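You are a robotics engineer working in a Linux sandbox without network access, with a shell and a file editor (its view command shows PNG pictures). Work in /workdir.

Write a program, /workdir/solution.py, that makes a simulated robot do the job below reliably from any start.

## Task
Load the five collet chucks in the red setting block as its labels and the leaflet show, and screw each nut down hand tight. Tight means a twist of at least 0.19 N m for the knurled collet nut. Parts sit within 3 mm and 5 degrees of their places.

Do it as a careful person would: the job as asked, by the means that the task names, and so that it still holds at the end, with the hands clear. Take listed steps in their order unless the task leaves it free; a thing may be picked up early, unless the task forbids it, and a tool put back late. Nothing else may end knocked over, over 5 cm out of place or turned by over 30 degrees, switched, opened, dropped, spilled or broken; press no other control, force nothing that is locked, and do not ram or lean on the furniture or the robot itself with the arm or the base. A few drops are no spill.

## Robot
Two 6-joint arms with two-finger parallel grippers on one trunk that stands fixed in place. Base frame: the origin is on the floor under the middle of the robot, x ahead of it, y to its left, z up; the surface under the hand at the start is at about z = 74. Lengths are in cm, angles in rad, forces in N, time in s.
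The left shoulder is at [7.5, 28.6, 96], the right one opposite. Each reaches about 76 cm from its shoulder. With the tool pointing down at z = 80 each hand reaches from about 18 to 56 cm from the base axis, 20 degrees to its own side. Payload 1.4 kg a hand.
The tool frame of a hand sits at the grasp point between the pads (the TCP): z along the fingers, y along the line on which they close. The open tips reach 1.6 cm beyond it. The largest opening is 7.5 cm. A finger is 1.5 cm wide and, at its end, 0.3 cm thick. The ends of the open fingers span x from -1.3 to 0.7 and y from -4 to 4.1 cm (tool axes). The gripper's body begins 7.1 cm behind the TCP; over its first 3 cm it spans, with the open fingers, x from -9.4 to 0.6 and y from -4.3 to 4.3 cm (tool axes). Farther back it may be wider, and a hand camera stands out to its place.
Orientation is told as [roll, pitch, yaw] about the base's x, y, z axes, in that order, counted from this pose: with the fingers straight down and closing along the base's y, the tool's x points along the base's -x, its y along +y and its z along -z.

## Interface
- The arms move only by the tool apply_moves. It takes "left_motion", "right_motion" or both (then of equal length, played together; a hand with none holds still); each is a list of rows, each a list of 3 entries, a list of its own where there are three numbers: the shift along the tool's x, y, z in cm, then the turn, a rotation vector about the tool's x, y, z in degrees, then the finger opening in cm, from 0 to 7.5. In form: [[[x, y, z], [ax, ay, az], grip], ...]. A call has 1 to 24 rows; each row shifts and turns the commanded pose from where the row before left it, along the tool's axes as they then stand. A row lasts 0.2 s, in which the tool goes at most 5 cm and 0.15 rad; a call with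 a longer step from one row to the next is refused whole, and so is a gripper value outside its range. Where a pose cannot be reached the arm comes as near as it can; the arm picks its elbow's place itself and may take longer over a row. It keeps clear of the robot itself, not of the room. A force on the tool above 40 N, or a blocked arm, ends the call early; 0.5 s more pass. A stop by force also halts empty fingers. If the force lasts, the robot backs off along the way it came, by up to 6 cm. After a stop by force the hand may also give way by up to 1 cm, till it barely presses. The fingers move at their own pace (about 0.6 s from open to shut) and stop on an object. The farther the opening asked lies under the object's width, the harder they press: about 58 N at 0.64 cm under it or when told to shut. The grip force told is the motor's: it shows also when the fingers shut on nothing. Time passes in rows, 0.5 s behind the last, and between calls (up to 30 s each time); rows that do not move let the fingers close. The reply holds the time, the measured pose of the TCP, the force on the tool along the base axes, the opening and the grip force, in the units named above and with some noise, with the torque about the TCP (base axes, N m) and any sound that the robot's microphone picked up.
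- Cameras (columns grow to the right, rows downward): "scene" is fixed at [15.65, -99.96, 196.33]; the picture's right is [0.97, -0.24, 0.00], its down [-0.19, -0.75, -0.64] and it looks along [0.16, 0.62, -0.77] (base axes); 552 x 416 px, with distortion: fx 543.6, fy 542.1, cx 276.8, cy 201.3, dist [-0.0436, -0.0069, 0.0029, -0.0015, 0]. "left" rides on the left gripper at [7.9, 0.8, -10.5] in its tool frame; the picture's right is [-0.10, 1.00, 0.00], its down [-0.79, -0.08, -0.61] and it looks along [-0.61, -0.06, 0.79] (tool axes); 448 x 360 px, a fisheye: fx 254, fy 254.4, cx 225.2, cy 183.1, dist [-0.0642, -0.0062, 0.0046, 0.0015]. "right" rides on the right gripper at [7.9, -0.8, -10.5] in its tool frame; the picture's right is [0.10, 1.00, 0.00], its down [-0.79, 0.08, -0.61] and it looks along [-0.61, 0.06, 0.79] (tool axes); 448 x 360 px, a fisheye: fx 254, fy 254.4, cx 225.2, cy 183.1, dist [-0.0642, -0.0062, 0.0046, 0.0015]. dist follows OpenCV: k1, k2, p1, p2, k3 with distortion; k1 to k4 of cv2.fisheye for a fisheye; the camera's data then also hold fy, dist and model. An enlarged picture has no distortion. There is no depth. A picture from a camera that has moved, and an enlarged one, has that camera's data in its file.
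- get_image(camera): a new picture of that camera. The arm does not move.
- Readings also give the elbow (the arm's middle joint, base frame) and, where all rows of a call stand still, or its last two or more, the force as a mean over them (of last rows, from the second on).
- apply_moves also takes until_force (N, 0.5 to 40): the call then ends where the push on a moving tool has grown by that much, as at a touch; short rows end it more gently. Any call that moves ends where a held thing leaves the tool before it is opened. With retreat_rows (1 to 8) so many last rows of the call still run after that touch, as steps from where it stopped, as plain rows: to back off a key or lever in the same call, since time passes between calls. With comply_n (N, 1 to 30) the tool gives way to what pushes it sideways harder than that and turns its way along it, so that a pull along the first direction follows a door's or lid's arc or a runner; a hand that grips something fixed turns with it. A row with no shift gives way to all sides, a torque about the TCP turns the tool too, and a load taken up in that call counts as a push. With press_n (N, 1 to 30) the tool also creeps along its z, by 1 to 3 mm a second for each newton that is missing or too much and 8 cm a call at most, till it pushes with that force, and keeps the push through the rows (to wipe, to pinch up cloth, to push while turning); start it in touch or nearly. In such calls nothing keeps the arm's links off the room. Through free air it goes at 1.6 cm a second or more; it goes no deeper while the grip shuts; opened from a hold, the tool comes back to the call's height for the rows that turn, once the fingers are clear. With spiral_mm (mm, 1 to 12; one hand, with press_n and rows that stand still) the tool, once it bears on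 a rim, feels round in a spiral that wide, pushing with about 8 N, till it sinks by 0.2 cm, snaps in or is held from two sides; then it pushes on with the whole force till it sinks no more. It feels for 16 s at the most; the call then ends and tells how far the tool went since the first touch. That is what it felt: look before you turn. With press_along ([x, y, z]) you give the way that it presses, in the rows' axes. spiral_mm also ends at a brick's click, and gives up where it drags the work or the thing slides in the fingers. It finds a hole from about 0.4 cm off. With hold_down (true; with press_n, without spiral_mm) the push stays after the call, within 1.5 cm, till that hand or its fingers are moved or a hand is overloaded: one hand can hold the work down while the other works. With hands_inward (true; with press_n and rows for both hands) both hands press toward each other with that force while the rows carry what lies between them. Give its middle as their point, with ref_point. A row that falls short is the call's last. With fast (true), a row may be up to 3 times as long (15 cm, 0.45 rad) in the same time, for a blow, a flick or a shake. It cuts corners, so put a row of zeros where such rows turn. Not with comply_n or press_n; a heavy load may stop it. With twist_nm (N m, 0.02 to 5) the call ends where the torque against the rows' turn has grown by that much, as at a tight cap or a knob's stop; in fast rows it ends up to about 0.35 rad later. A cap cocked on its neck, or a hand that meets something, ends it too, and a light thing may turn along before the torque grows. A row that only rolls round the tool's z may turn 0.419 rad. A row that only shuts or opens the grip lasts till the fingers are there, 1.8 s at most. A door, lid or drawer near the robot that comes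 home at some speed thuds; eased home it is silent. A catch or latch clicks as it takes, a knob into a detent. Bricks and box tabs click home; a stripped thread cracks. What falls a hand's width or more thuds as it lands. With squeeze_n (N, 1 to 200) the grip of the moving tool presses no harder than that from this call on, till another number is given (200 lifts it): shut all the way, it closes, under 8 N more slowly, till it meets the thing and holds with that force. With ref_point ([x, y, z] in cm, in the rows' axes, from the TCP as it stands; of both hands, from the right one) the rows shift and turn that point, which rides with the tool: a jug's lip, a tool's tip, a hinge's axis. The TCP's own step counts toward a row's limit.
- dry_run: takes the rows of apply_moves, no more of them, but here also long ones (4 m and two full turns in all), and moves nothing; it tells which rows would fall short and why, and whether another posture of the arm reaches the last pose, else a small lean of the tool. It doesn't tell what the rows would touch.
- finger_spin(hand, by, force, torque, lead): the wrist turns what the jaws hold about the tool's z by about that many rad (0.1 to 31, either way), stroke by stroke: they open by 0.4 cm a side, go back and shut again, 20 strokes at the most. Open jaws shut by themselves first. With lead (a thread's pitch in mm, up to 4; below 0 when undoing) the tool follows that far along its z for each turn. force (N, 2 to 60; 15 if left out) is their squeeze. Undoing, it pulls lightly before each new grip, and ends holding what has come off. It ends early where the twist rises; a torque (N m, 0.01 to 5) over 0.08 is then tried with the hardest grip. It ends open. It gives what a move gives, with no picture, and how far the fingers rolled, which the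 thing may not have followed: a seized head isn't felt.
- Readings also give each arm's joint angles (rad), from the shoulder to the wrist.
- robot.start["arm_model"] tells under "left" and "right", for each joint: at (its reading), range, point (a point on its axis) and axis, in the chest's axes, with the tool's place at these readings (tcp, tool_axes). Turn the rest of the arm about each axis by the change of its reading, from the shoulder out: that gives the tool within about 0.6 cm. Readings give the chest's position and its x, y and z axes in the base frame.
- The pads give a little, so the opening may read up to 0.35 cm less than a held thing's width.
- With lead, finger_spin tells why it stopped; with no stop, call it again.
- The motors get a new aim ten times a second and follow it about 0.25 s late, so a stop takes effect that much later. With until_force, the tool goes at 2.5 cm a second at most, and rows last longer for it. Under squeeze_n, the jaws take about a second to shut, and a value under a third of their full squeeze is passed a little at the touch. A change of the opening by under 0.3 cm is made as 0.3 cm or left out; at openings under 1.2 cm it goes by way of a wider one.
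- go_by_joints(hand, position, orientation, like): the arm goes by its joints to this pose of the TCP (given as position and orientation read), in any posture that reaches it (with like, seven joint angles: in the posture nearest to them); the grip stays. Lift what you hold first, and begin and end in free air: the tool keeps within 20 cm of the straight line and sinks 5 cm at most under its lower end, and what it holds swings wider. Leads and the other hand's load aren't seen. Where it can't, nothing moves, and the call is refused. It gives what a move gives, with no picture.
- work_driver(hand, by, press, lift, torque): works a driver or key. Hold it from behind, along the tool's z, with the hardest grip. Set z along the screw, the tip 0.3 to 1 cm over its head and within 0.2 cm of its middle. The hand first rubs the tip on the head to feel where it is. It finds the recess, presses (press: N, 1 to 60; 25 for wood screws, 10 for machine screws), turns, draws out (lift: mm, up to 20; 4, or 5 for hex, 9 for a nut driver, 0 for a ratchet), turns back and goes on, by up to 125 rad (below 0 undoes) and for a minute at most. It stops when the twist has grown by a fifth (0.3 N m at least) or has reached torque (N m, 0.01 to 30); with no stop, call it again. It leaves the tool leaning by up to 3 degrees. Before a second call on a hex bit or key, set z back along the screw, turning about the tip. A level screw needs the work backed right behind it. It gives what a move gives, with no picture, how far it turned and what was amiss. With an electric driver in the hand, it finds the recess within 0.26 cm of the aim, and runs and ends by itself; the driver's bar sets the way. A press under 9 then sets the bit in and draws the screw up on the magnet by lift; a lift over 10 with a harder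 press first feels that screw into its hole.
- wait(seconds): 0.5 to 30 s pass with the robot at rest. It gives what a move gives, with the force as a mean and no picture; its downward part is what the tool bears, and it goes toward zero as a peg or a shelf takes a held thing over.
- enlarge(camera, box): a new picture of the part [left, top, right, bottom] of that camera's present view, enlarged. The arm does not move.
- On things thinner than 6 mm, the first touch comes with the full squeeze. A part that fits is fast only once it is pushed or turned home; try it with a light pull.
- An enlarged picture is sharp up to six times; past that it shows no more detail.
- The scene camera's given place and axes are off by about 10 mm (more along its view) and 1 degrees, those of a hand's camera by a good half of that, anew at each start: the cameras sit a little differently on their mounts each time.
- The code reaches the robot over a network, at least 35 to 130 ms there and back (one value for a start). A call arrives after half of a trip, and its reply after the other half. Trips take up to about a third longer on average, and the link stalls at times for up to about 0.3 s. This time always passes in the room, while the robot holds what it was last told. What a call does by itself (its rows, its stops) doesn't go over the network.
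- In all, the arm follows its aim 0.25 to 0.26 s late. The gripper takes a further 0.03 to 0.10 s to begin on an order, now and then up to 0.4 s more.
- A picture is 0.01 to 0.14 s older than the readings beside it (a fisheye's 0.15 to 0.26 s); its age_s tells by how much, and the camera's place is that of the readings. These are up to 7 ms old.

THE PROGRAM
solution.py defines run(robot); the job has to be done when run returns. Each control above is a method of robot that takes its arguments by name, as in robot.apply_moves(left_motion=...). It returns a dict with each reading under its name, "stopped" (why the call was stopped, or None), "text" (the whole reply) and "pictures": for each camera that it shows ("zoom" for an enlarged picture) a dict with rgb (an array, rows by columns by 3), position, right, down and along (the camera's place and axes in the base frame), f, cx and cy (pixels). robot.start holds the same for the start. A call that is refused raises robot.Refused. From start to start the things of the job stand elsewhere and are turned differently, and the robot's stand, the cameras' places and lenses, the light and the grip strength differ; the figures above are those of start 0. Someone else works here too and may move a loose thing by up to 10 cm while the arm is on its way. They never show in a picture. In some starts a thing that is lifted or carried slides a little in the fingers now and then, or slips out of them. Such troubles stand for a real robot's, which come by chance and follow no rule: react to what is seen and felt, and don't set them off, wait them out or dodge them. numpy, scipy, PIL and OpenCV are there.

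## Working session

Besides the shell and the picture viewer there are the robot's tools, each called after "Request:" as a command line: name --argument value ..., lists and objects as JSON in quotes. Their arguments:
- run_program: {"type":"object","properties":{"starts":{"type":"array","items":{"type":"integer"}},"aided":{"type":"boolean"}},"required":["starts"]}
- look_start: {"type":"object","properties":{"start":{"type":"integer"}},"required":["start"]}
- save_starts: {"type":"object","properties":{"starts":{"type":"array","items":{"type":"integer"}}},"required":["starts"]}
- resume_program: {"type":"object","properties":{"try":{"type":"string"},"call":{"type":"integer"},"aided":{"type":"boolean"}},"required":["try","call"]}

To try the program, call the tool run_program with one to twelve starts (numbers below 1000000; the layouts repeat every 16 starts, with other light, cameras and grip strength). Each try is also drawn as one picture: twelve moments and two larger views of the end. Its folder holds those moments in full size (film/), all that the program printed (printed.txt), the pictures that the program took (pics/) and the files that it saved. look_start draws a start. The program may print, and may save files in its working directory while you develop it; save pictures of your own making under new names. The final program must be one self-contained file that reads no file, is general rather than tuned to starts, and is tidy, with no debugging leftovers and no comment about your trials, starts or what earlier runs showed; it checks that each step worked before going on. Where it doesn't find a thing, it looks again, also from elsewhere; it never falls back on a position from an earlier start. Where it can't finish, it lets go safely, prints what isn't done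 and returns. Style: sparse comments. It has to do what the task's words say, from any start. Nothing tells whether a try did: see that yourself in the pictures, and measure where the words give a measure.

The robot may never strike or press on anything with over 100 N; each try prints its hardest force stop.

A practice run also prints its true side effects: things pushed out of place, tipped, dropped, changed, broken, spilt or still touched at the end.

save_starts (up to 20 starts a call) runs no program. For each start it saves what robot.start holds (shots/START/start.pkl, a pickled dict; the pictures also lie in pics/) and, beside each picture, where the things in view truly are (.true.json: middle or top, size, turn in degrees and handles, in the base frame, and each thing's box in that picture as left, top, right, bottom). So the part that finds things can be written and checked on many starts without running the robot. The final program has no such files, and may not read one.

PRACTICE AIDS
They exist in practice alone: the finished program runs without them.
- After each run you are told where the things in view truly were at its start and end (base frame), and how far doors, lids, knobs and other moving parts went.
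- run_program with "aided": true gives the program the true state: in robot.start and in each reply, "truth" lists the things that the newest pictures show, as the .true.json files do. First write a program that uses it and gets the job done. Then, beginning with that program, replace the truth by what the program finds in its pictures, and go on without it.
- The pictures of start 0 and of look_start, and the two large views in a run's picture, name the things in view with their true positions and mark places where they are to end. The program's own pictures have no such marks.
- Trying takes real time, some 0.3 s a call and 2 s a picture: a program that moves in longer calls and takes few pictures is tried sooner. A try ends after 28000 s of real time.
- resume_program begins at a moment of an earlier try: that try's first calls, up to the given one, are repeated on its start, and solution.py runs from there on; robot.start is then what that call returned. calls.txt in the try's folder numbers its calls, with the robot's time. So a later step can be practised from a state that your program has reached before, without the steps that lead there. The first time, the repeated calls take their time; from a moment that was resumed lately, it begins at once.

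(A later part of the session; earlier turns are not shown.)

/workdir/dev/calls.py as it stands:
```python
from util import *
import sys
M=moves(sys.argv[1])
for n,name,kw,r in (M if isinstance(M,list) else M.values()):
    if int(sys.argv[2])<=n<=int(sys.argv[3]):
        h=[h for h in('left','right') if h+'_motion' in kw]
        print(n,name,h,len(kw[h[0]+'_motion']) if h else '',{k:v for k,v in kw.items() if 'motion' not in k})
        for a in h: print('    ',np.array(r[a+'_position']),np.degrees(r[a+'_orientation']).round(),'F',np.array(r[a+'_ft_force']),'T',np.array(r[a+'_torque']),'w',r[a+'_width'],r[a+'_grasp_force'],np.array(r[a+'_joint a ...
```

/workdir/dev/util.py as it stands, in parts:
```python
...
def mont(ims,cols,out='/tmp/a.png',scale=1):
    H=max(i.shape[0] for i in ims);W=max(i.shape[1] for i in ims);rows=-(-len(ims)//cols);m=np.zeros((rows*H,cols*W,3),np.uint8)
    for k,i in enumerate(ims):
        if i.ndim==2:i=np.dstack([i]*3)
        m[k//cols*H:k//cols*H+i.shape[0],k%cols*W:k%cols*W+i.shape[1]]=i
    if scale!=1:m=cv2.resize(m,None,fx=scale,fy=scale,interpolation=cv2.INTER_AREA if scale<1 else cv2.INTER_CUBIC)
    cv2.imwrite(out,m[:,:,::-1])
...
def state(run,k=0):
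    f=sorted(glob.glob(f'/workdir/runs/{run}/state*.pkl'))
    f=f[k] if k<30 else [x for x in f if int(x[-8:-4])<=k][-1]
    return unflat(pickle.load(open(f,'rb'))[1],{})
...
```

```bash
cd /workdir; awk -F'[][ ]' '($2>=348 && $2<=385) || /SOUND/' runs/023_start79/log.txt | cut -c1-220; head -1 runs/023_start79/log.txt | cut -c1-900; cd dev; python3 calls.py 023_start79 356 372 | cut -c1-170; cat ../runs/023_start79/calls.txt | sed -n 360,375p | cut -c1-200; python3 - <<'E'
from util import *
s=state('023_start79',348)
print(s['bench'])
F=sorted(glob.glob('/workdir/runs/023_start79/film/*.png'));print([f[-12:] for f in F])
ims=[cv2.imread(f)[...,::-1][:,60:580] for f in F]
mont([ims[i] for i in (0,5,6,7,8,11)],3)
E
```

```text
[348 t633 r1102 c81] n057_locate 0.62 0.60 [ 0.14  0.01 -0.06] [0. 0. 1.] (0.60 0.37 0.37)
[348 t633 r1102 c81] SAVED 
[348 t633 r1102 c81] MOVE chuck@[41.5 14.7 76.1] left 3.15 to None [26.7  34.05 76.3 ] 7.75 90.00
[350 t637 r1108 c82] n058_pregrasp 0.72 [-0.29  0.01 -0.01]
[352 t639 r1111 c82] n059_pregrasp 0.71 [-0.01 -0.   -0.02]
[356 t644 r1118 c82] closed 4.51 4.55 [ 0.05 -0.09  0.15 -0.    0.01  0.  ]
[361 t655 r1138 c82] steer 0 [-0.12 -0.03  0.  ] [0.44 0.05 0.56]
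[362 t656 r1141 c82] steer 0 [-0.02 -0.01  0.08] [0.44 0.05 0.56]
[366 t660 r1150 c83] SAVED 
[367 t663 r1154 c83] watch 25.56 64.95
[369 t668 r1164 c83] watch 29.48 56.64
[372 t676 r1178 c83] watch 21.46 41.26
[373 t676 r1181 c84] n060_inspect [27.17 27.74 76.  ] () () (chuck@[25.8 11.4 75.9] chuck@[26.4 11.8 76.1]) (0.28 0.23)
[37 t39 r229 c33] found (chuck@[35.1 45.3 75.9] chuck@[41.5 14.7 76.1] chuck@[58.6 27.  75.8] chuck@[38.7 -0.6 76.1] chuck@[50.4 11.4 76.1] nut@[48.6 -3.6 75.1] nut@[ 38.  -15.4  75.1] nut@[ 37.7 -23.3  75.1] nut@[ 38.9 -37.7  75.1] nut@[ 68.6 -23.6  75.1] collet9@[ 51.5 -12.1  75.9] collet6@[ 36.8 -30.5  75.8] collet8@[ 31.9 -16.6  75.8] cutter9@[ 55.  -29.2  74.5] cutter10@[ 54.7 -39.9  74.5]) doubtful (cutter8@[49.9 38.  78. ] collet10@[ 45.7 -43.4  75.9] collet12@[ 56.9 -43.2  75.7] collet12@[ 46.2 -39.6  75.7] collet12@[ 46.  -39.7  75.7] collet12@[ 46.  -18.5  75.6] collet12@[ 46.2 -18.5  75.7] cutter8@[80.1 65.8 74.3] cutter8@[80.2 65.8 74.3] cutter8@[78.5 65.8 74.3] cutter8@[78.6 65.8 74.3]) missing ((cutter 6) (cutter 8) (collet 10) (collet 12) (cutter 12))
356 apply_moves ['left'] 1 {'squeeze_n': 200}
     [41.51 14.36 76.08] [ -1.   5. -31.] F [-1.3 -0.2  1.6] T [-0.1  -0.07 -0.01] w 4.51 60.0 [ 0.42  0.92  0.    1.4   0.9   1.56 -0.11] 
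357 apply_moves ['left'] 4 {}
     [41.45 14.38 76.18] [ -1.   5. -31.] F [ 1.1 -0.3 -6. ] T [ 0.03  0.05 -0.01] w 4.51 60.5 [ 0.42  0.92  0.    1.4   0.91  1.56 -0.11] 
358 apply_moves ['left'] 3 {}
     [41.35 14.4  77.97] [ -1.   5. -31.] F [-1.6  0.8 -6.3] T [ 0.03  0.   -0.06] w 4.51 59.5 [ 0.42  0.88  0.    1.39  0.95  1.56 -0.11] 
359 apply_moves ['left'] 16 {}
     [21.5  15.79 92.52] [-17.   4. -48.] F [ 1.9 -0.4 -5.2] T [ 0.02  0.03 -0.04] w 4.51 60.2 [ 0.58  0.07  0.    2.01  1.19  1.3  -0.27] 
360 apply_moves ['left'] 13 {}
     [26.47 26.59 78.27] [ -4.   1. -83.] F [-1.6  0.  -3.9] T [-0.07  0.14  0.07] w 4.51 59.5 [ 0.34  0.24  0.    2.46  0.52  1.56 -1.11] 
361 apply_moves ['left'] 3 {}
     [26.23 26.89 76.72] [ -5.   1. -83.] F [ 0.7 -1.1 -3.7] T [0.   0.07 0.04] w 4.51 60.1 [ 0.34  0.29  0.    2.48  0.45  1.55 -1.12] 
362 apply_moves ['left'] 3 {}
     [26.32 26.91 76.1 ] [ -5.   1. -83.] F [-1.  -0.6 -4.1] T [-0.06  0.09  0.05] w 4.51 60.0 [ 0.33  0.32  0.    2.48  0.42  1.55 -1.12] 
363 apply_moves ['left'] 3 {}
     [26.24 26.58 75.8 ] [ -4.   0. -83.] F [ 0.4 -0.3 -4.6] T [ 0.02  0.1  -0.02] w 4.51 60.5 [ 0.34  0.32  0.    2.49  0.4   1.54 -1.12] 
364 apply_moves ['left'] 1 {}
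     [26.44 26.61 76.01] [ -4.   0. -83.] F [1.2 0.3 0. ] T [-0.03  0.03 -0.02] w 5.8 0.2 [ 0.33  0.32  0.    2.49  0.41  1.54 -1.12] 
365 apply_moves ['left'] 6 {}
     [26.38 26.6  80.95] [ -4.   0. -83.] F [ 0.8  1.  -2.8] T [-0.04 -0.04  0.02] w 5.8 0.0 [ 0.33  0.14  0.    2.43  0.65  1.54 -1.12] 
367 apply_moves ['left'] 7 {}
     [28.84 28.74 92.8 ] [ -7. -12. -55.] F [ 2.3 -0.7  0.2] T [ 0.03  0.   -0.06] w 7.5 0.0 [ 0.03 -0.07  0.    2.09  1.1   1.33 -0.93] 
369 apply_moves ['left'] 20 {}
     [25.39 20.83 93.63] [-44.  14. 177.] F [1.1 0.6 0.1] T [-0.07 -0.04  0.05] w 7.5 0.0 [ 1.05  0.13  0.    2.17  1.45  2.12 -1.88] 
371 apply_moves ['left'] 24 {}
     [ 28.34  11.67 105.61] [ 19. -39. -42.] F [ 0.9 -2.5  2.5] T [0.07 0.02 0.02] w 7.5 0.1 [ 0.92 -0.3   0.    1.89  0.94  2.02  0.16] 
372 apply_moves ['left'] 10 {}
     [23.04 26.55 87.1 ] [  1. -30.  30.] F [-0.5 -2.4  2.5] T [0.07 0.05 0.06] w 7.5 0.1 [ 0.42 -0.55  0.    2.68  0.7   2.    0.87] 
360 654.0 s apply_moves
361 655.2 s apply_moves
362 656.4 s apply_moves
363 657.6 s apply_moves
364 658.6 s apply_moves
365 660.4 s apply_moves
366 660.4 s enlarge
367 663.1 s apply_moves
368 663.2 s enlarge
369 668.0 s apply_moves
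370 668.1 s enlarge
371 673.6 s apply_moves
372 676.2 s apply_moves
373 676.3 s enlarge
374 680.9 s apply_moves
375 684.0 s apply_moves
[[ -0.   -1.  -71.4]
 [  1.   -0.  -83.9]
 [ -1.    0.   19.1]
 [ -0.    1.  -65.7]]
['lm/00_0s.png', 'm/01_39s.png', 'm/02_92s.png', '/03_142s.png', '/04_216s.png', '/05_301s.png', '/06_380s.png', '/07_528s.png', '/08_725s.png', '/09_940s.png', '10_1046s.png', '11_1175s.png']
```

View /tmp/a.png

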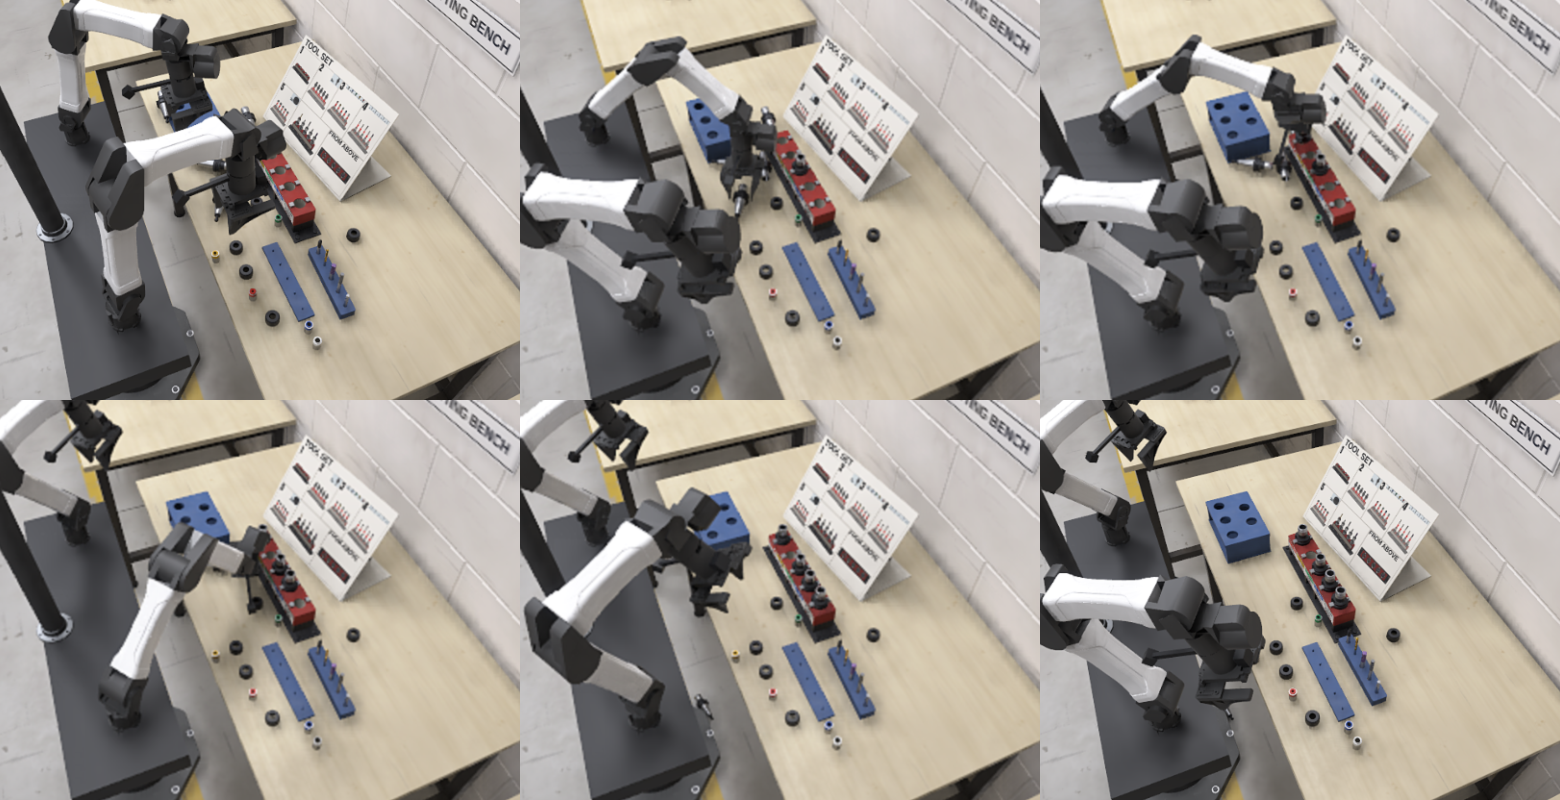

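```bash
cd /workdir; ls; ls dev dev/src; wc -l dev/src/*.py; ls runs | tail -15
```

```text
dev
keep
pics
runs
shots
solution.py
start0
tools
dev:
__pycache__
build.py
calls.py
e1.py
e2.py
e3.py
e4.py
e5.py
e6.py
ed.py
fitk.py
fitk2.py
g1.py
g2.py
g3.py
g4.py
g5.py
harness.py
kin0.py
linkfit.py
m.py
mock.py
par.sh
pick_survey.py
prep.py
q.py
sfm.py
sol.py
src
st.py
t_all.py
t_cal.py
t_find.py
t_plan.py
top.py
util.py
x_common.py
x_data.py
x_fine.py
x_geo.py
x_phys1.py
x_phys2.py
x_run.py
x_survey.py
x_test.py

dev/src:
00_head.py
10_arm.py
20_view.py
22_shape.py
24_parts.py
26_hand.py
30_calib.py
35_fit.py
40_find.py
44_route.py
45_plan.py
50_body.py
60_survey.py
65_hands.py
70_handle.py
80_job.py
   127 dev/src/00_head.py
   130 dev/src/10_arm.py
    61 dev/src/20_view.py
   147 dev/src/22_shape.py
    56 dev/src/24_parts.py
    74 dev/src/26_hand.py
   192 dev/src/30_calib.py
   114 dev/src/35_fit.py
   447 dev/src/40_find.py
    85 dev/src/44_route.py
   214 dev/src/45_plan.py
    96 dev/src/50_body.py
    17 dev/src/60_survey.py
    90 dev/src/65_hands.py
   297 dev/src/70_handle.py
   353 dev/src/80_job.py
  2500 total
022_start72
022_start73
022_start75
023_start68
023_start72
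023_start76
023_start77
023_start78
023_start79
023_start80
023_start81
023_start82
023_start83
023_start87
023_start90
```

```bash
cd /workdir/dev; cat src/00_head.py src/40_find.py
```

```text
"""Loads five collet chucks in the setting block: chucks, collets, cutters, then nuts. Units: cm, rad, N."""
import contextlib
import copy
import functools
import itertools
from collections import Counter
from dataclasses import dataclass

import cv2
import numpy as np
import scipy.sparse as sparse
from scipy import ndimage
from scipy.optimize import linear_sum_assignment
from scipy.sparse.csgraph import dijkstra
from scipy.spatial import ConvexHull
from scipy.spatial.transform import Rotation

cv2.setNumThreads(1)
X, Y, Z = np.eye(3)
DOWN = np.diag([-1.0, 1.0, -1.0])


class Trouble(Exception):
    """A step did not work out."""


class NotFound(Trouble):
    """A search of the whole bench was in vain."""


class Jam(Trouble):
    """A part does not enter its seat."""


class MixUp(Trouble):
    """A part is not of the size that it was taken for."""

    def __init__(self, part):
        super().__init__(f"the {part.kind} is of another size")
        self.kind = part.kind


# ---------------------------------------------------------------- geometry

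def norm(v):
    return np.sqrt(np.einsum("...i,...i", v, v))


def unit(v):
    v = np.asarray(v, float)
    return v / (norm(v)[..., None] + 1e-12)


def skew(v):
    v = np.asarray(v, float)
    k = np.zeros(v.shape[:-1] + (3, 3))
    k[..., 0, 1], k[..., 0, 2], k[..., 1, 2] = -v[..., 2], v[..., 1], -v[..., 0]
    return k - np.swapaxes(k, -1, -2)


def turn(v):
    v = np.asarray(v, float)
    a = norm(v)[..., None, None]
    k = skew(unit(v))
    return np.eye(3) + np.sin(a) * k + (1 - np.cos(a)) * (k @ k)


def about(axis, angle):
    return turn(np.multiply.outer(angle, axis))


def turn_vector(rot):
    return Rotation.from_matrix(rot).as_rotvec()


def turn_between(a, b):
    c = np.cross(a, b)
    return turn(unit(c) * np.arctan2(norm(c), np.dot(a, b)))


def frame(rot=np.eye(3), pos=(0, 0, 0)):
    rot, pos = np.asarray(rot, float), np.asarray(pos, float)
    m = np.zeros(np.broadcast_shapes(rot.shape[:-2], pos.shape[:-1]) + (4, 4))
    m[..., :3, :3], m[..., :3, 3], m[..., 3, 3] = rot, pos, 1
    return m


def inverse(m):
    rot = np.swapaxes(m[..., :3, :3], -1, -2)
    return frame(rot, -(rot @ m[..., :3, 3:])[..., 0])


def carry(m, points):
    return np.asarray(points, float) @ np.swapaxes(m[..., :3, :3], -1, -2) + m[..., None, :3, 3]


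def shifted(m, by):
    return frame(m[..., :3, :3], m[..., :3, 3] + by)


def swung(m, rot, centre):
    return frame(rot, centre - rot @ centre) @ m


def nudge(v):
    return frame(turn(v[3:]), v[:3])


def gap(a, b):
    off = inverse(a) @ b
    return np.r_[off[:3, 3], turn_vector(off[:3, :3])]


def blend(a, b, steps):
    t = np.linspace(0, 1, steps + 1)[1:, None]
    rot = a[:3, :3] @ turn(t * turn_vector(a[:3, :3].T @ b[:3, :3]))
    return frame(rot, a[:3, 3] + t * (b[:3, 3] - a[:3, 3]))


def wrap(angle, period=2 * np.pi):
    return (angle + period / 2) % period - period / 2


def heading(v):
    return np.arctan2(v[..., 1], v[..., 0])


# ---------------------------------------------------------------- finding things

WOOD, DARK, STEEL, WHITE, RED, YELLOW, GREEN, BLUE, PURPLE, UNSEEN, ANY = range(11)
TINTS = {6: [RED], 8: [YELLOW], 9: [GREEN], 10: [BLUE], 12: [WHITE, STEEL]}
RINGS = {6: (0.98, -0.22), 8: (0.25, -1.11), 9: (-0.68, -0.43), 10: (-0.26, 0.51), 12: (0.04, -0.06)}
COATS = {6: [YELLOW], 8: [STEEL, WHITE, WOOD], 9: [DARK, STEEL], 10: [DARK], 12: [PURPLE]}
PAINT = {"block": (RED, DARK, DARK), "leaflet": (WHITE,), "rack": (BLUE,), "stand": (BLUE,), "strip": (BLUE,)}
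PALE_WOOD = np.array([1.09, 1.0, 0.87])
CELL, SURE = 0.3, 0.45


def covered(view):
    """The pixels that the robot's hands and arms take up."""
    mask = np.zeros(view.rgb.shape[:2], np.uint8)
    for thing in view.fingers:
        for box in thing.shape.boxes:
            corners = carry(thing.pose, box[:3] + box[3:] * CUBE)
            if ((corners - view.eye) @ view.pose[:3, 2]).min() > 1:
                cv2.fillConvexPoly(mask, cv2.convexHull(np.int32(np.clip(view.project(corners), -4000, 4000))), 1)
    return mask > 0


def bench_colours(view):
    spots = np.mgrid[24:71:1.5, -57:57:1.5, BENCH:BENCH + 1].reshape(3, -1).T
    uv = view.project(spots)
    return sample(view.rgb, uv[view.inside(uv) & (uv[:, 1] < 300) & ((spots - view.eye) @ view.pose[:3, 2] > 3)]).astype(float)


def balance(views, arm):
    """Takes a camera's colour cast out, so that the bench shows as pale wood."""
    own = [view for view in views if view.arm is arm]
    seen = np.vstack([bench_colours(view) for view in own]) + 1
    tints = seen / seen[:, 1:2]
    pale = (abs(np.log(tints)) < 0.35).all(1) & (seen[:, 1] > max(90, np.median(seen[:, 1])))
    gains = PALE_WOOD / np.median(tints[pale], axis=0) if pale.sum() > 50 else np.ones(3)
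    arm.gains = arm.gains * gains
    for view in own:
        view.rgb = tinted(view.rgb, gains)


def colour_classes(view):
    """The class of each pixel, judged against the colour of the bench in the same picture."""
    seen = bench_colours(view)
    seen = seen[(seen[:, 0] > 1.06 * seen[:, 2]) & (seen[:, 0] < 1.3 * seen[:, 1]) & (seen[:, 1] > 70)]
    if len(seen) < 10:
        return np.full(view.rgb.shape[:2], UNSEEN, np.uint8)
    wood = np.median(seen[seen[:, 1] >= np.percentile(seen[:, 1], 35)], axis=0)
    r, light, b = np.moveaxis(np.log((cv2.GaussianBlur(view.rgb, (0, 0), 0.5) + np.float32(12)) / np.float32(wood + 12)), -1, 0)
    r, b = r - light, b - light
    rules = [(r > 0.36, RED), ((r < -0.28) & (b < 0.1), GREEN), (b < -0.28, YELLOW), (b - r > 0.5, BLUE),
             ((b > 0.26) & (r > 0.05), PURPLE), (light + 1.6 * np.clip(0.13 - b, 0, 0.2) < -0.72, DARK),
             ((b > 0.065) & (light > -0.2), WHITE), (b > 0.065, STEEL)]
    out = np.select(*zip(*rules), WOOD).astype(np.uint8)
    out[covered(view)] = UNSEEN
    return out


def depth_picture(view, fixtures, bench):
    """For every other pixel, the depth of the nearest fixture and the colour that it would show (any, off the bench)."""
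    u, v = np.meshgrid(*(np.arange(0.5, n, 2, dtype=np.float32) for n in view.size))
    rays = np.dstack([(u - view.centre[0]) / view.f, (v - view.centre[1]) / view.f, np.ones_like(u)]).astype(np.float32)
    depth, tint = np.full(u.shape, 1e3, np.float32), np.full(u.shape, UNSEEN, np.uint8)
    if bench is not None:
        ways = rays @ view.pose[:3, :3].T
        tint[beyond(bench, view.eye + ways * (BENCH - view.eye[2]) / np.minimum(ways[..., 2:], -1e-3)) > 0] = ANY
    for thing in fixtures:
        local = inverse(thing.pose) @ view.pose
        pace = 1 / (rays @ np.float32(local[:3, :3].T) + np.float32(1e-7)).transpose(2, 0, 1)
        for box, colour in zip(thing.shape.boxes, PAINT[thing.kind]):
            middle = np.float32(box[:3] - local[:3, 3])[:, None, None] * pace
            half = np.float32(box[3:] + 0.1)[:, None, None] * abs(pace)
            near, far = (middle - half).max(0), (middle + half).min(0)
            hit = (near < far) & (near > 0) & (near < depth)
            depth[hit], tint[hit] = near[hit], colour
    return depth, tint


class Evidence:
    """Votes of several pictures on the colour at any point, and maps of them over a patch of the bench."""

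    def __init__(self, views, things=(), bench=None, middle=(46, 0), half=(38, 72)):
        self.views, self.pictures, self.known, self.layers = list(views), [], [], {}
        self.fixtures = [thing for thing in things if thing.kind in PAINT]
        ranges = (np.arange(m - h, m + h, CELL) for m, h in zip(middle, np.broadcast_to(half, 2)))
        self.grid = np.stack(np.meshgrid(*ranges, indexing="ij"), -1)
        self.ground, self.paint = np.full(self.grid.shape[:2], BENCH), np.full(self.grid.shape[:2], WOOD)
        self.usable = np.ones(self.ground.shape, bool) if bench is None else beyond(bench, self.grid) < 1.0
        for thing in self.fixtures:
            local = carry(inverse(thing.pose), self.at(BENCH))
            if thing.kind == "leaflet":
                self.usable &= (local[..., 0] < -1.5) | (abs(local[..., 1]) > 24.5)
                continue
            for box, colour in list(zip(thing.shape.boxes, PAINT[thing.kind]))[::-1]:
                inside = (abs(local[..., :2]) < box[3:5]).all(-1)
                self.ground[inside], self.paint[inside] = BENCH + box[2] + box[5], colour
        for view in views:
            classes = colour_classes(view)
            depth, tint = (a.repeat(2, 0).repeat(2, 1) for a in depth_picture(view, self.fixtures, bench))
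            classes[(classes == tint) | (tint == ANY) & np.isin(classes, (DARK, STEEL, WHITE, YELLOW))] += UNSEEN
            self.pictures.append((classes, depth.astype(np.float16)))
        self.explain([thing for thing in things if thing.kind not in PAINT])

    @property
    def things(self):
        return self.fixtures + self.known

    def at(self, height):
        return np.dstack([self.grid, np.broadcast_to(height, self.grid.shape[:2])])

    def spot(self, cell, height=0.0):
        return np.r_[self.grid[cell], self.ground[cell] + height]

    def explain(self, parts):
        """Takes the pixels of known parts out of the vote."""
        ring = about(Z, np.arange(10) * np.pi / 5)[..., 0]
        for part in parts:
            rings = carry(part.pose, np.array([ring * (r + 0.08) + z * Z for z, r in part.shape.outline]))
            for view, (classes, _) in zip(self.views, self.pictures):
                if (part.middle - view.eye) @ view.pose[:3, 2] > 7:
                    uv = np.int32(np.rint(view.project(rings)))
                    for pair in np.concatenate([uv[:-1], uv[1:]], 1):
                        cv2.fillConvexPoly(classes, cv2.convexHull(pair), UNSEEN)
        self.known += parts
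        self.layers = {} if parts else self.layers

    def layer(self, height):
        if height not in self.layers:
            self.layers[height] = np.float16(self.votes(self.at(self.ground + height))[0] * self.usable[..., None])
        return np.float32(self.layers[height])

    def solid(self, height):
        """The share of the pictures that see something other than the ground through each cell at this height."""
        votes = self.layer(height)
        others = (np.arange(UNSEEN) != WOOD) & (np.arange(UNSEEN) != self.paint[..., None])
        return (votes * others).sum(-1) * (self.ground < BENCH + 1)

    def votes(self, points, normals=None):
        flat = np.float32(points).reshape(-1, 3)
        tally = np.zeros((len(flat), 2 * UNSEEN + 1), np.float32)
        for view, (classes, depth) in zip(self.views, self.pictures):
            x, y, z = ((flat - np.float32(view.eye)) @ np.float32(view.pose[:3, :3])).T
            scale = np.float32(view.f) / np.maximum(z, 1)
            u, v = x * scale + np.float32(view.centre[0] + 0.5), y * scale + np.float32(view.centre[1] + 0.5)
            which = np.nonzero((z > 8) & (u > 0) & (v > 0) & (u < view.size[0]) & (v < view.size[1]))[0]
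            if normals is not None:
                which = which[(unit(view.eye - flat[which]) * normals[which]).sum(1) > 0.25]
            pixel = v[which].astype(int), u[which].astype(int)
            tally[which, classes[pixel]] += (z[which] < depth[pixel] + 0.5) * np.minimum(scale[which] / 8, 2) ** 2
        doubtful = tally[:, UNSEEN + 1:2 * UNSEEN]
        tally = tally[:, :UNSEEN] + 0.15 * np.pad(doubtful, ((0, 0), (1, 0)))
        weight = tally.sum(1, keepdims=True)
        return (tally / (weight + 0.15)).reshape(*np.shape(points)[:-1], UNSEEN), weight.reshape(np.shape(points)[:-1])

    def shares(self, thing, bands, rim=()):
        """How much of some bands (z, r) round a thing, and of some rings on its top, shows each colour."""
        out = about(Z, np.arange(12) * np.pi / 6)[..., 0]
        points = carry(thing.pose, np.vstack([out * r + z * Z for z, r in [*bands, *rim]]))
        votes, weight = self.votes(points, np.vstack([out] * len(bands) + [Z] * 12 * len(rim)) @ thing.pose[:3, :3].T)
        return weight @ votes / (weight.sum() + 0.5)


def bench_outline(evidence):
    """The lines (a, b, c) that bound the bench's top."""
    wood = ndimage.binary_opening(evidence.layer(0.0)[..., WOOD] > 0.6, iterations=6)
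    labels = ndimage.label(wood)[0]
    inner = labels[(abs(evidence.grid - (45, 0)) < (15, 40)).all(-1) & wood]
    return ConvexHull(cv2.boxPoints(cv2.minAreaRect(np.float32(evidence.grid[np.isin(labels, inner)])))).equations


def beyond(outline, points):
    return functools.reduce(np.maximum, (np.asarray(points)[..., :2] @ line[:2] + line[2] for line in outline))


def peaks(score, count, apart, least):
    score, out = np.array(score, np.float32), []
    while len(out) < count and score.max() > least:
        at = np.unravel_index(score.argmax(), score.shape)
        out.append(at)
        cv2.circle(score, (int(at[1]), int(at[0])), int(apart / CELL), -9, -1)
    return out


def matches(maps, patterns, reach, yaws=(0,)):
    """The best match of some patterns on some maps at each cell, and its yaw. A pattern is a function of x and y."""
    offsets = np.arange(-int(reach / CELL), int(reach / CELL) + 1) * CELL
    dx, dy = np.meshgrid(offsets, offsets, indexing="ij")
    best, best_yaw = np.full(maps[0].shape, -9, np.float32), np.zeros(maps[0].shape)
    for yaw in yaws:
        x, y = dx * np.cos(yaw) + dy * np.sin(yaw), dy * np.cos(yaw) - dx * np.sin(yaw)
        score = 0
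        for picture, pattern in zip(maps, patterns):
            inner, outer = pattern(x, y)
            outer = outer & ~inner
            score = score + cv2.filter2D(np.float32(picture), -1, np.float32(inner / inner.sum() - 0.7 * outer / max(outer.sum(), 1)))
        best_yaw[score > best] = yaw
        best = np.maximum(best, score)
    return best / len(maps), best_yaw


def best_views(thing, views, blockers, count=5):
    spots = np.vstack([thing.middle, (thing.corners + 2 * thing.middle) / 3])
    rated = []
    for view in views:
        seen = view.inside(view.project(spots)) & ((spots - view.eye) @ view.pose[:3, 2] > 5)
        if seen.any():
            seen &= ~hidden(spots, view.eye, [b for b in blockers if b is not thing] + view.fingers)
            rated.append((seen.mean() ** 2 * min(view.f / norm(thing.middle - view.eye), 25), view))
    rated.sort(key=lambda r: -r[0])
    return [view for rate, view in rated[:count] if rate > max(1, 0.35 * rated[0][0])]


def find_fixture(kind, evidence, others):
    shape = FIXTURES[kind]
    box = shape.boxes[0]
    votes = evidence.votes(evidence.at(BENCH + box[2] + box[5]))[0][..., PAINT[kind][0]]
    for other in others:
        body = other.shape.boxes[0]
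        votes[box_distance(carry(inverse(other.pose), evidence.at(BENCH + body[2])), body) < 0.2] = 0

    def pattern(x, y):
        holes = sum(np.hypot(x - a, y - b) < r for _, r, a, b in shape.rims) > 0
        return (abs(x) < box[3]) & (abs(y) < box[4]) & ~np.array(holes), (abs(x) < box[3] + 1.2) & (abs(y) < box[4] + 1.2)

    score, yaw = matches([votes], [pattern], np.hypot(box[3], box[4]) + 1.5, np.radians(np.arange(-90, 90, 3)))
    options = []
    for at, flip in itertools.product(peaks(score, 2, 3, 0.15), (0, np.pi) if shape is RACK else (0,)):
        thing = Thing(kind, shape, frame(about(Z, yaw[at] + flip), np.r_[evidence.grid[at], BENCH]))
        thing.rating = fit(thing, best_views(thing, evidence.views, others, 8), leeway(0.35, 0, 0.02), 0.8, blockers=others)
        options.append((thing.rating + score[at], thing))
    return max(options, key=lambda o: o[0])[1] if options else None


def find_leaflet(cloud, block):
    points = cloud[(abs(cloud[:, 0] - block.foot[0] - 26) < 20) & (abs(cloud[:, 2] - BENCH - 15) < 12)]
    best = (11, None)
    for yaw in np.arange(-0.7, 0.7, 0.02):
        rot = about(Z, yaw) @ about(Y, np.radians(30))
        depth = points @ rot[:, 0]
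        near = abs(depth[:, None] - depth) < 0.6
        if len(points) and near.sum(1).max() > best[0]:
            best = (near.sum(1).max(), rot, points[near[near.sum(1).argmax()]])
    if best[1] is None:
        return None
    local = best[2] @ best[1]
    local = local[abs(local[:, 1] - np.median(local[:, 1])) < 30]
    middle = best[1] @ [local[:, 0].mean(), (local[:, 1].min() + local[:, 1].max()) / 2, 0]
    return Thing("leaflet", LEAFLET, frame(best[1], middle + best[1][:, 2] * (BENCH - middle[2]) / best[1][2, 2]))


def find_fixtures(evidence, cloud):
    found = []
    for kind in FIXTURES:
        found += filter(None, [find_fixture(kind, evidence, found)])
    if not found or found[0].kind != "block":
        raise Trouble("the setting block is not in sight")
    return found + list(filter(None, [find_leaflet(cloud, found[0])]))


def read_labels(evidence, block):
    """The size that the colour of each pocket's label asks for."""
    band = np.array([(-3.2, y, z) for y in np.linspace(-2.4, 2.4, 13) for z in (6.0, 6.3, 6.6)])
    votes = [evidence.votes(carry(block.pose, band + y * Y))[0].mean(0) for _, y in POCKETS]
    return max(itertools.permutations(SIZES), key=lambda sizes: sum(v[TINTS[size]].sum() for v, size in zip(votes, sizes)))


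def lying(shape, middle, yaw, rise=0.0):
    rot = about(Z, yaw) @ about(Y, np.pi / 2 - rise)
    return frame(rot, middle - shape.length / 2 * rot[:, 2])


def chuck_rests(spot, yaw):
    """A chuck lies on its flange alone, or tipped onto its stud."""
    return [lying(CHUCK, np.r_[spot[:2], BENCH + height], yaw, rise) for height, rise in ((2.15, 0), (1.9, 0.227))]


def standing(shape, foot):
    """The poses of a part on its foot and on its head."""
    return [frame(pos=foot), frame(about(X, np.pi), foot + shape.length * Z)]


def disc(inner, outer):
    return lambda x, y: (np.hypot(x, y) < inner, np.hypot(x, y) < outer)


def outline_of(shape, border):
    def pattern(x, y):
        away = shape.distance(np.stack([y, 0 * y, x + shape.length / 2], -1)).clip(0) * (abs(y) > 0.8 * shape.radius * (shape is not CHUCK))
        away = np.maximum(away, abs(x) - shape.length / 2)
        return away <= 0.1, away < border
    return pattern


def chuck_dark(x, y):
    x = x + 6.25
    return ((abs(x - 8.1) < 1) & (abs(y) < 2.1) | (abs(x - 9.7) < 0.6) & (abs(y) < 1.2) | (abs(x - 1.1) < 1.1) & (abs(y) < 0.45),
            (abs(x - 7) < 6.3) & (abs(y) < 2.9))


def guesses(kind, shape, evidence, count):
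    """Groups of poses in which a part of this kind may lie or stand; of each group one may be right."""
    fixtures, spot = {thing.kind: thing for thing in evidence.fixtures}, evidence.spot
    yaws, flips = np.radians(np.arange(0, 180, 6)), (0, np.pi)
    if kind == "chuck":
        maps = [evidence.layer(2.0)[..., DARK] * (evidence.ground < BENCH + 1), evidence.solid(2.0)]
        score, yaw = matches(maps, [chuck_dark, outline_of(CHUCK, 1.2)], 8, np.r_[yaws, yaws + np.pi])
        for at in peaks(score, count + 4, 2, 0.2):
            yield chuck_rests(spot(at), yaw[at])
        for x, y in RACK_HOLES if "rack" in fixtures else ():
            yield [frame(pos=np.r_[fixtures["rack"].point(x, y, 0)[:2], BENCH + 0.72])]
        return
    if kind == "nut":
        score = matches([evidence.layer(h)[..., DARK] for h in (1.0, 2.0)], [disc(1.6, 2.8)] * 2, 3)[0]
        for at in peaks(score * (evidence.ground < BENCH + 1), count + 3, 2.2, 0.25):
            yield standing(NUT, spot(at))
    if kind == "collet":
        for at in peaks(matches([evidence.solid(3.4)], [disc(0.8, 2)], 2)[0], count + 3, 1.5, 0.15):
            yield [frame(pos=spot(at))]
        for x, y in PEGS if "strip" in fixtures else ():
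            yield [frame(pos=fixtures["strip"].point(x, y, 0.8))]
    score, yaw = matches([evidence.solid(round(shape.radius, 1))], [outline_of(shape, 1.0)], shape.length / 2 + 2, yaws)
    for at in peaks(score, count + 1, 1.5, 0.22):
        yield [lying(shape, spot(at, shape.radius), yaw[at] + flip) for flip in flips] + standing(shape, spot(at))[1:] * (kind == "collet")


def likeness(thing, evidence):
    """How well the colours agree with a part in this pose."""
    if thing.kind == "chuck":
        return min(evidence.shares(thing, [(7.5, 2.3), (8.85, 2.3), (9.7, 1.33)])[DARK],
                   1 - evidence.shares(thing, [(3.5, 1.07), (5.5, 1.37), (10.8, 1.33), (11.8, 1.38)])[[BLUE, RED]].sum())
    if thing.kind == "nut":
        return evidence.shares(thing, [(0.5, 1.75), (1.5, 1.75), (2.1, 1.6)])[DARK]
    if thing.kind == "collet":
        ring = evidence.shares(thing, [(2.9, 0.975)], [(3.66, 0.72), (3.66, 0.68)])
        body = evidence.shares(thing, [(0.65, 0.975), (1.0, 0.975)])
        others = [tints[0] for size, tints in TINTS.items() if size not in (thing.size, 12)]
        return min(1.3 * ring[TINTS[thing.size]].sum() - 2 * ring[others].sum(), 1 - body[others].sum() + body[BLUE] * thing.upright)
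    return evidence.shares(thing, [(thing.shape.length - d, thing.shape.radius * 0.5) for d in (0.8, 1.5, 2.2)])[COATS[thing.size]].sum()


def ring_agrees(collet, view, blockers):
    """Whether a close picture shows the right colour at a collet's head, and none at its foot."""
    out = about(Z, np.arange(24) * np.pi / 12)[..., 0]
    ends = [(collet.size, [(2.65, 0.975), (3.05, 0.975), (3.66, 0.72)])] + [(12, [(0.65, 0.975), (1.0, 0.975), (0, 0.72)])] * (not collet.upright)
    for size, bands in ends:
        points = carry(collet.pose, np.vstack([out * r + z * Z for z, r in bands]))
        normals = np.vstack([out, out, 0 * out + np.sign(bands[2][0] - 1) * Z]) @ collet.pose[:3, :3].T
        uv = view.project(points)
        seen = view.inside(uv) & ((unit(view.eye - points) * normals).sum(1) > 0.3) & ~hidden(points, view.eye, blockers + view.fingers)
        if seen.sum() > 8:
            r, g, b = np.log(sample(view.rgb, uv[seen]) + 12.0).T
            tint = np.median([r - g, b - g], axis=1)
            if all(min(RINGS, key=lambda other: norm(glare * tint - RINGS[other])) != size for glare in (1, 2)):
                return False
    return True


def freedom(thing, shift, rise=0.05):
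    """Leeway of a part at rest."""
    if abs(thing.axis[2]) > 0.8:
        return leeway((shift, shift, rise), 0.012)
    return leeway((shift, shift, rise), (0, 0.012), shift * 1.2 / thing.shape.length, about(Z, heading(thing.axis)))


def clash(a, b):
    line = carry(a.pose, np.outer(np.linspace(0.1, 0.9, 7) * a.shape.length, Z))
    return b.distance(line).min() < 0.4 or norm(a.middle - b.middle) < 1.5


def rate(options, evidence, shift=0.25):
    """Fits the likeliest of these parts to the pictures; each gets a rating."""
    options = [(likeness(t, evidence), t) for t in options if not any(clash(t, k) for k in evidence.known)]
    options = [t for like, t in sorted(options, key=lambda o: -o[0])[:3] if like > max(0.2, 0.6 * max(o[0] for o in options))]
    views = options and best_views(options[0], evidence.views, evidence.things)
    for thing in options if views else ():
        thing.rating = fit(thing, views, freedom(thing, shift), 2 * shift, blockers=evidence.things, count=120)
        thing.rating *= min(likeness(thing, evidence), 0.7) / 0.7
    return options


def find_in_stand(evidence, stand, sizes):
    """Which of these cutters stands in which hole."""
    table = {}
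    for size, (x, y) in itertools.product(sizes, STAND_HOLES):
        cutter = new_part("cutter", size, frame(pos=stand.point(x, y, 0.4)))
        above = evidence.shares(cutter, [(cutter.shape.length + d, 0.1) for d in (0.7, 1.2)])[[DARK, YELLOW, PURPLE]].sum()
        rate([cutter], evidence, 0.1)
        cutter.rating *= 1 - above
        table[size, (x, y)] = cutter
    holes = max(itertools.permutations(STAND_HOLES, len(sizes)), key=lambda h: sum(table[key].rating for key in zip(sizes, h)))
    return [table[key] for key in zip(sizes, holes)]


def find_parts(evidence, missing):
    """Looks for these (kind, size) of parts; gives those that it is sure of, and the doubtful ones."""
    missing, sure, doubtful = list(missing), [], []

    def choose(rated, least=SURE):
        chosen = []
        for thing in sorted(rated, key=lambda t: -t.rating):
            if thing.rating > 0.2 and (thing.kind, thing.size) in missing and not any(clash(thing, t) for t in chosen):
                (chosen if thing.rating > least else doubtful).append(thing)
                if thing.rating > least:
                    missing.remove((thing.kind, thing.size))
        evidence.explain(chosen)
        sure.extend(chosen)

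    for stand in (t for t in evidence.fixtures if t.kind == "stand"):
        sizes = [size for kind, size in missing if kind == "cutter"]
        choose(find_in_stand(evidence, stand, sizes), 0.3 if len(sizes) == len(SIZES) else SURE)
    for kind in ("chuck", "nut", "collet", "cutter"):
        wanted = [size for other, size in missing if other == kind]
        rounds = [[size] for size in wanted] if kind == "cutter" else [set(wanted) - {12}, set(wanted) & {12}]
        for sizes in filter(None, rounds):
            groups = guesses(kind, new_part(kind, min(sizes), None).shape, evidence, len(wanted))
            choose([t for poses in groups for t in rate([new_part(kind, size, pose) for pose in poses for size in sizes], evidence)])
    return sure, [t for t in doubtful if not any(clash(t, other) for other in sure)]


def leftovers(evidence):
    """Places where something unexplained shows, then places that no picture shows well; the largest first."""
    low = ndimage.binary_erosion(evidence.usable & (evidence.ground < BENCH + 1), iterations=3)
    for part in evidence.known:
        low &= part.distance(evidence.at(part.middle[2])) > 1.0
    blind = np.clip(1 - evidence.votes(evidence.at(BENCH + 1.5))[1] / 1.5, 0, 1)
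    odd = np.maximum(evidence.solid(1.0) - 0.3, evidence.solid(3.4)) * (1 - blind)
    return [evidence.spot(at, 1.5) for picture, least in ((odd, 0.15), (blind, 0.25))
            for at in peaks(cv2.blur(np.float32(picture * low), (7, 7)), 5, 7, least)]


def level(views, arms, tracks, tips, things):
    """Calibrates again, now with the known heights of things that rest on the bench."""
    rows, heights = [], []
    for thing in things:
        number = tracks[0].max() + 1 + len(heights)
        trials = [(views.index(view), copy.copy(view)) for view in best_views(thing, views, things, 7)]
        seen = [(number, i, trial.own_rays(trial.project(thing.middle))) for i, trial in trials
                if fit(thing, [trial], leeway(0), 0.35, 0.2, things, count=120) > 0.4]
        if len(seen) > 2:
            rows += seen
            heights.append((number, thing.middle[2] + BENCH - thing.foot[2]))
    if rows:
        adjust(views, arms, [np.concatenate([a, b]) for a, b in zip(tracks, zip(*rows))], tips, np.repeat([0.004, 0.002, 0.0012], 3), heights)
    for thing in things:
        thing.pose[2, 3] = BENCH
        thing.rating = fit(thing, best_views(thing, views, things, 8), leeway((0.3, 0.3, 0), 0, 0.01), 0.6, blockers=things)
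```

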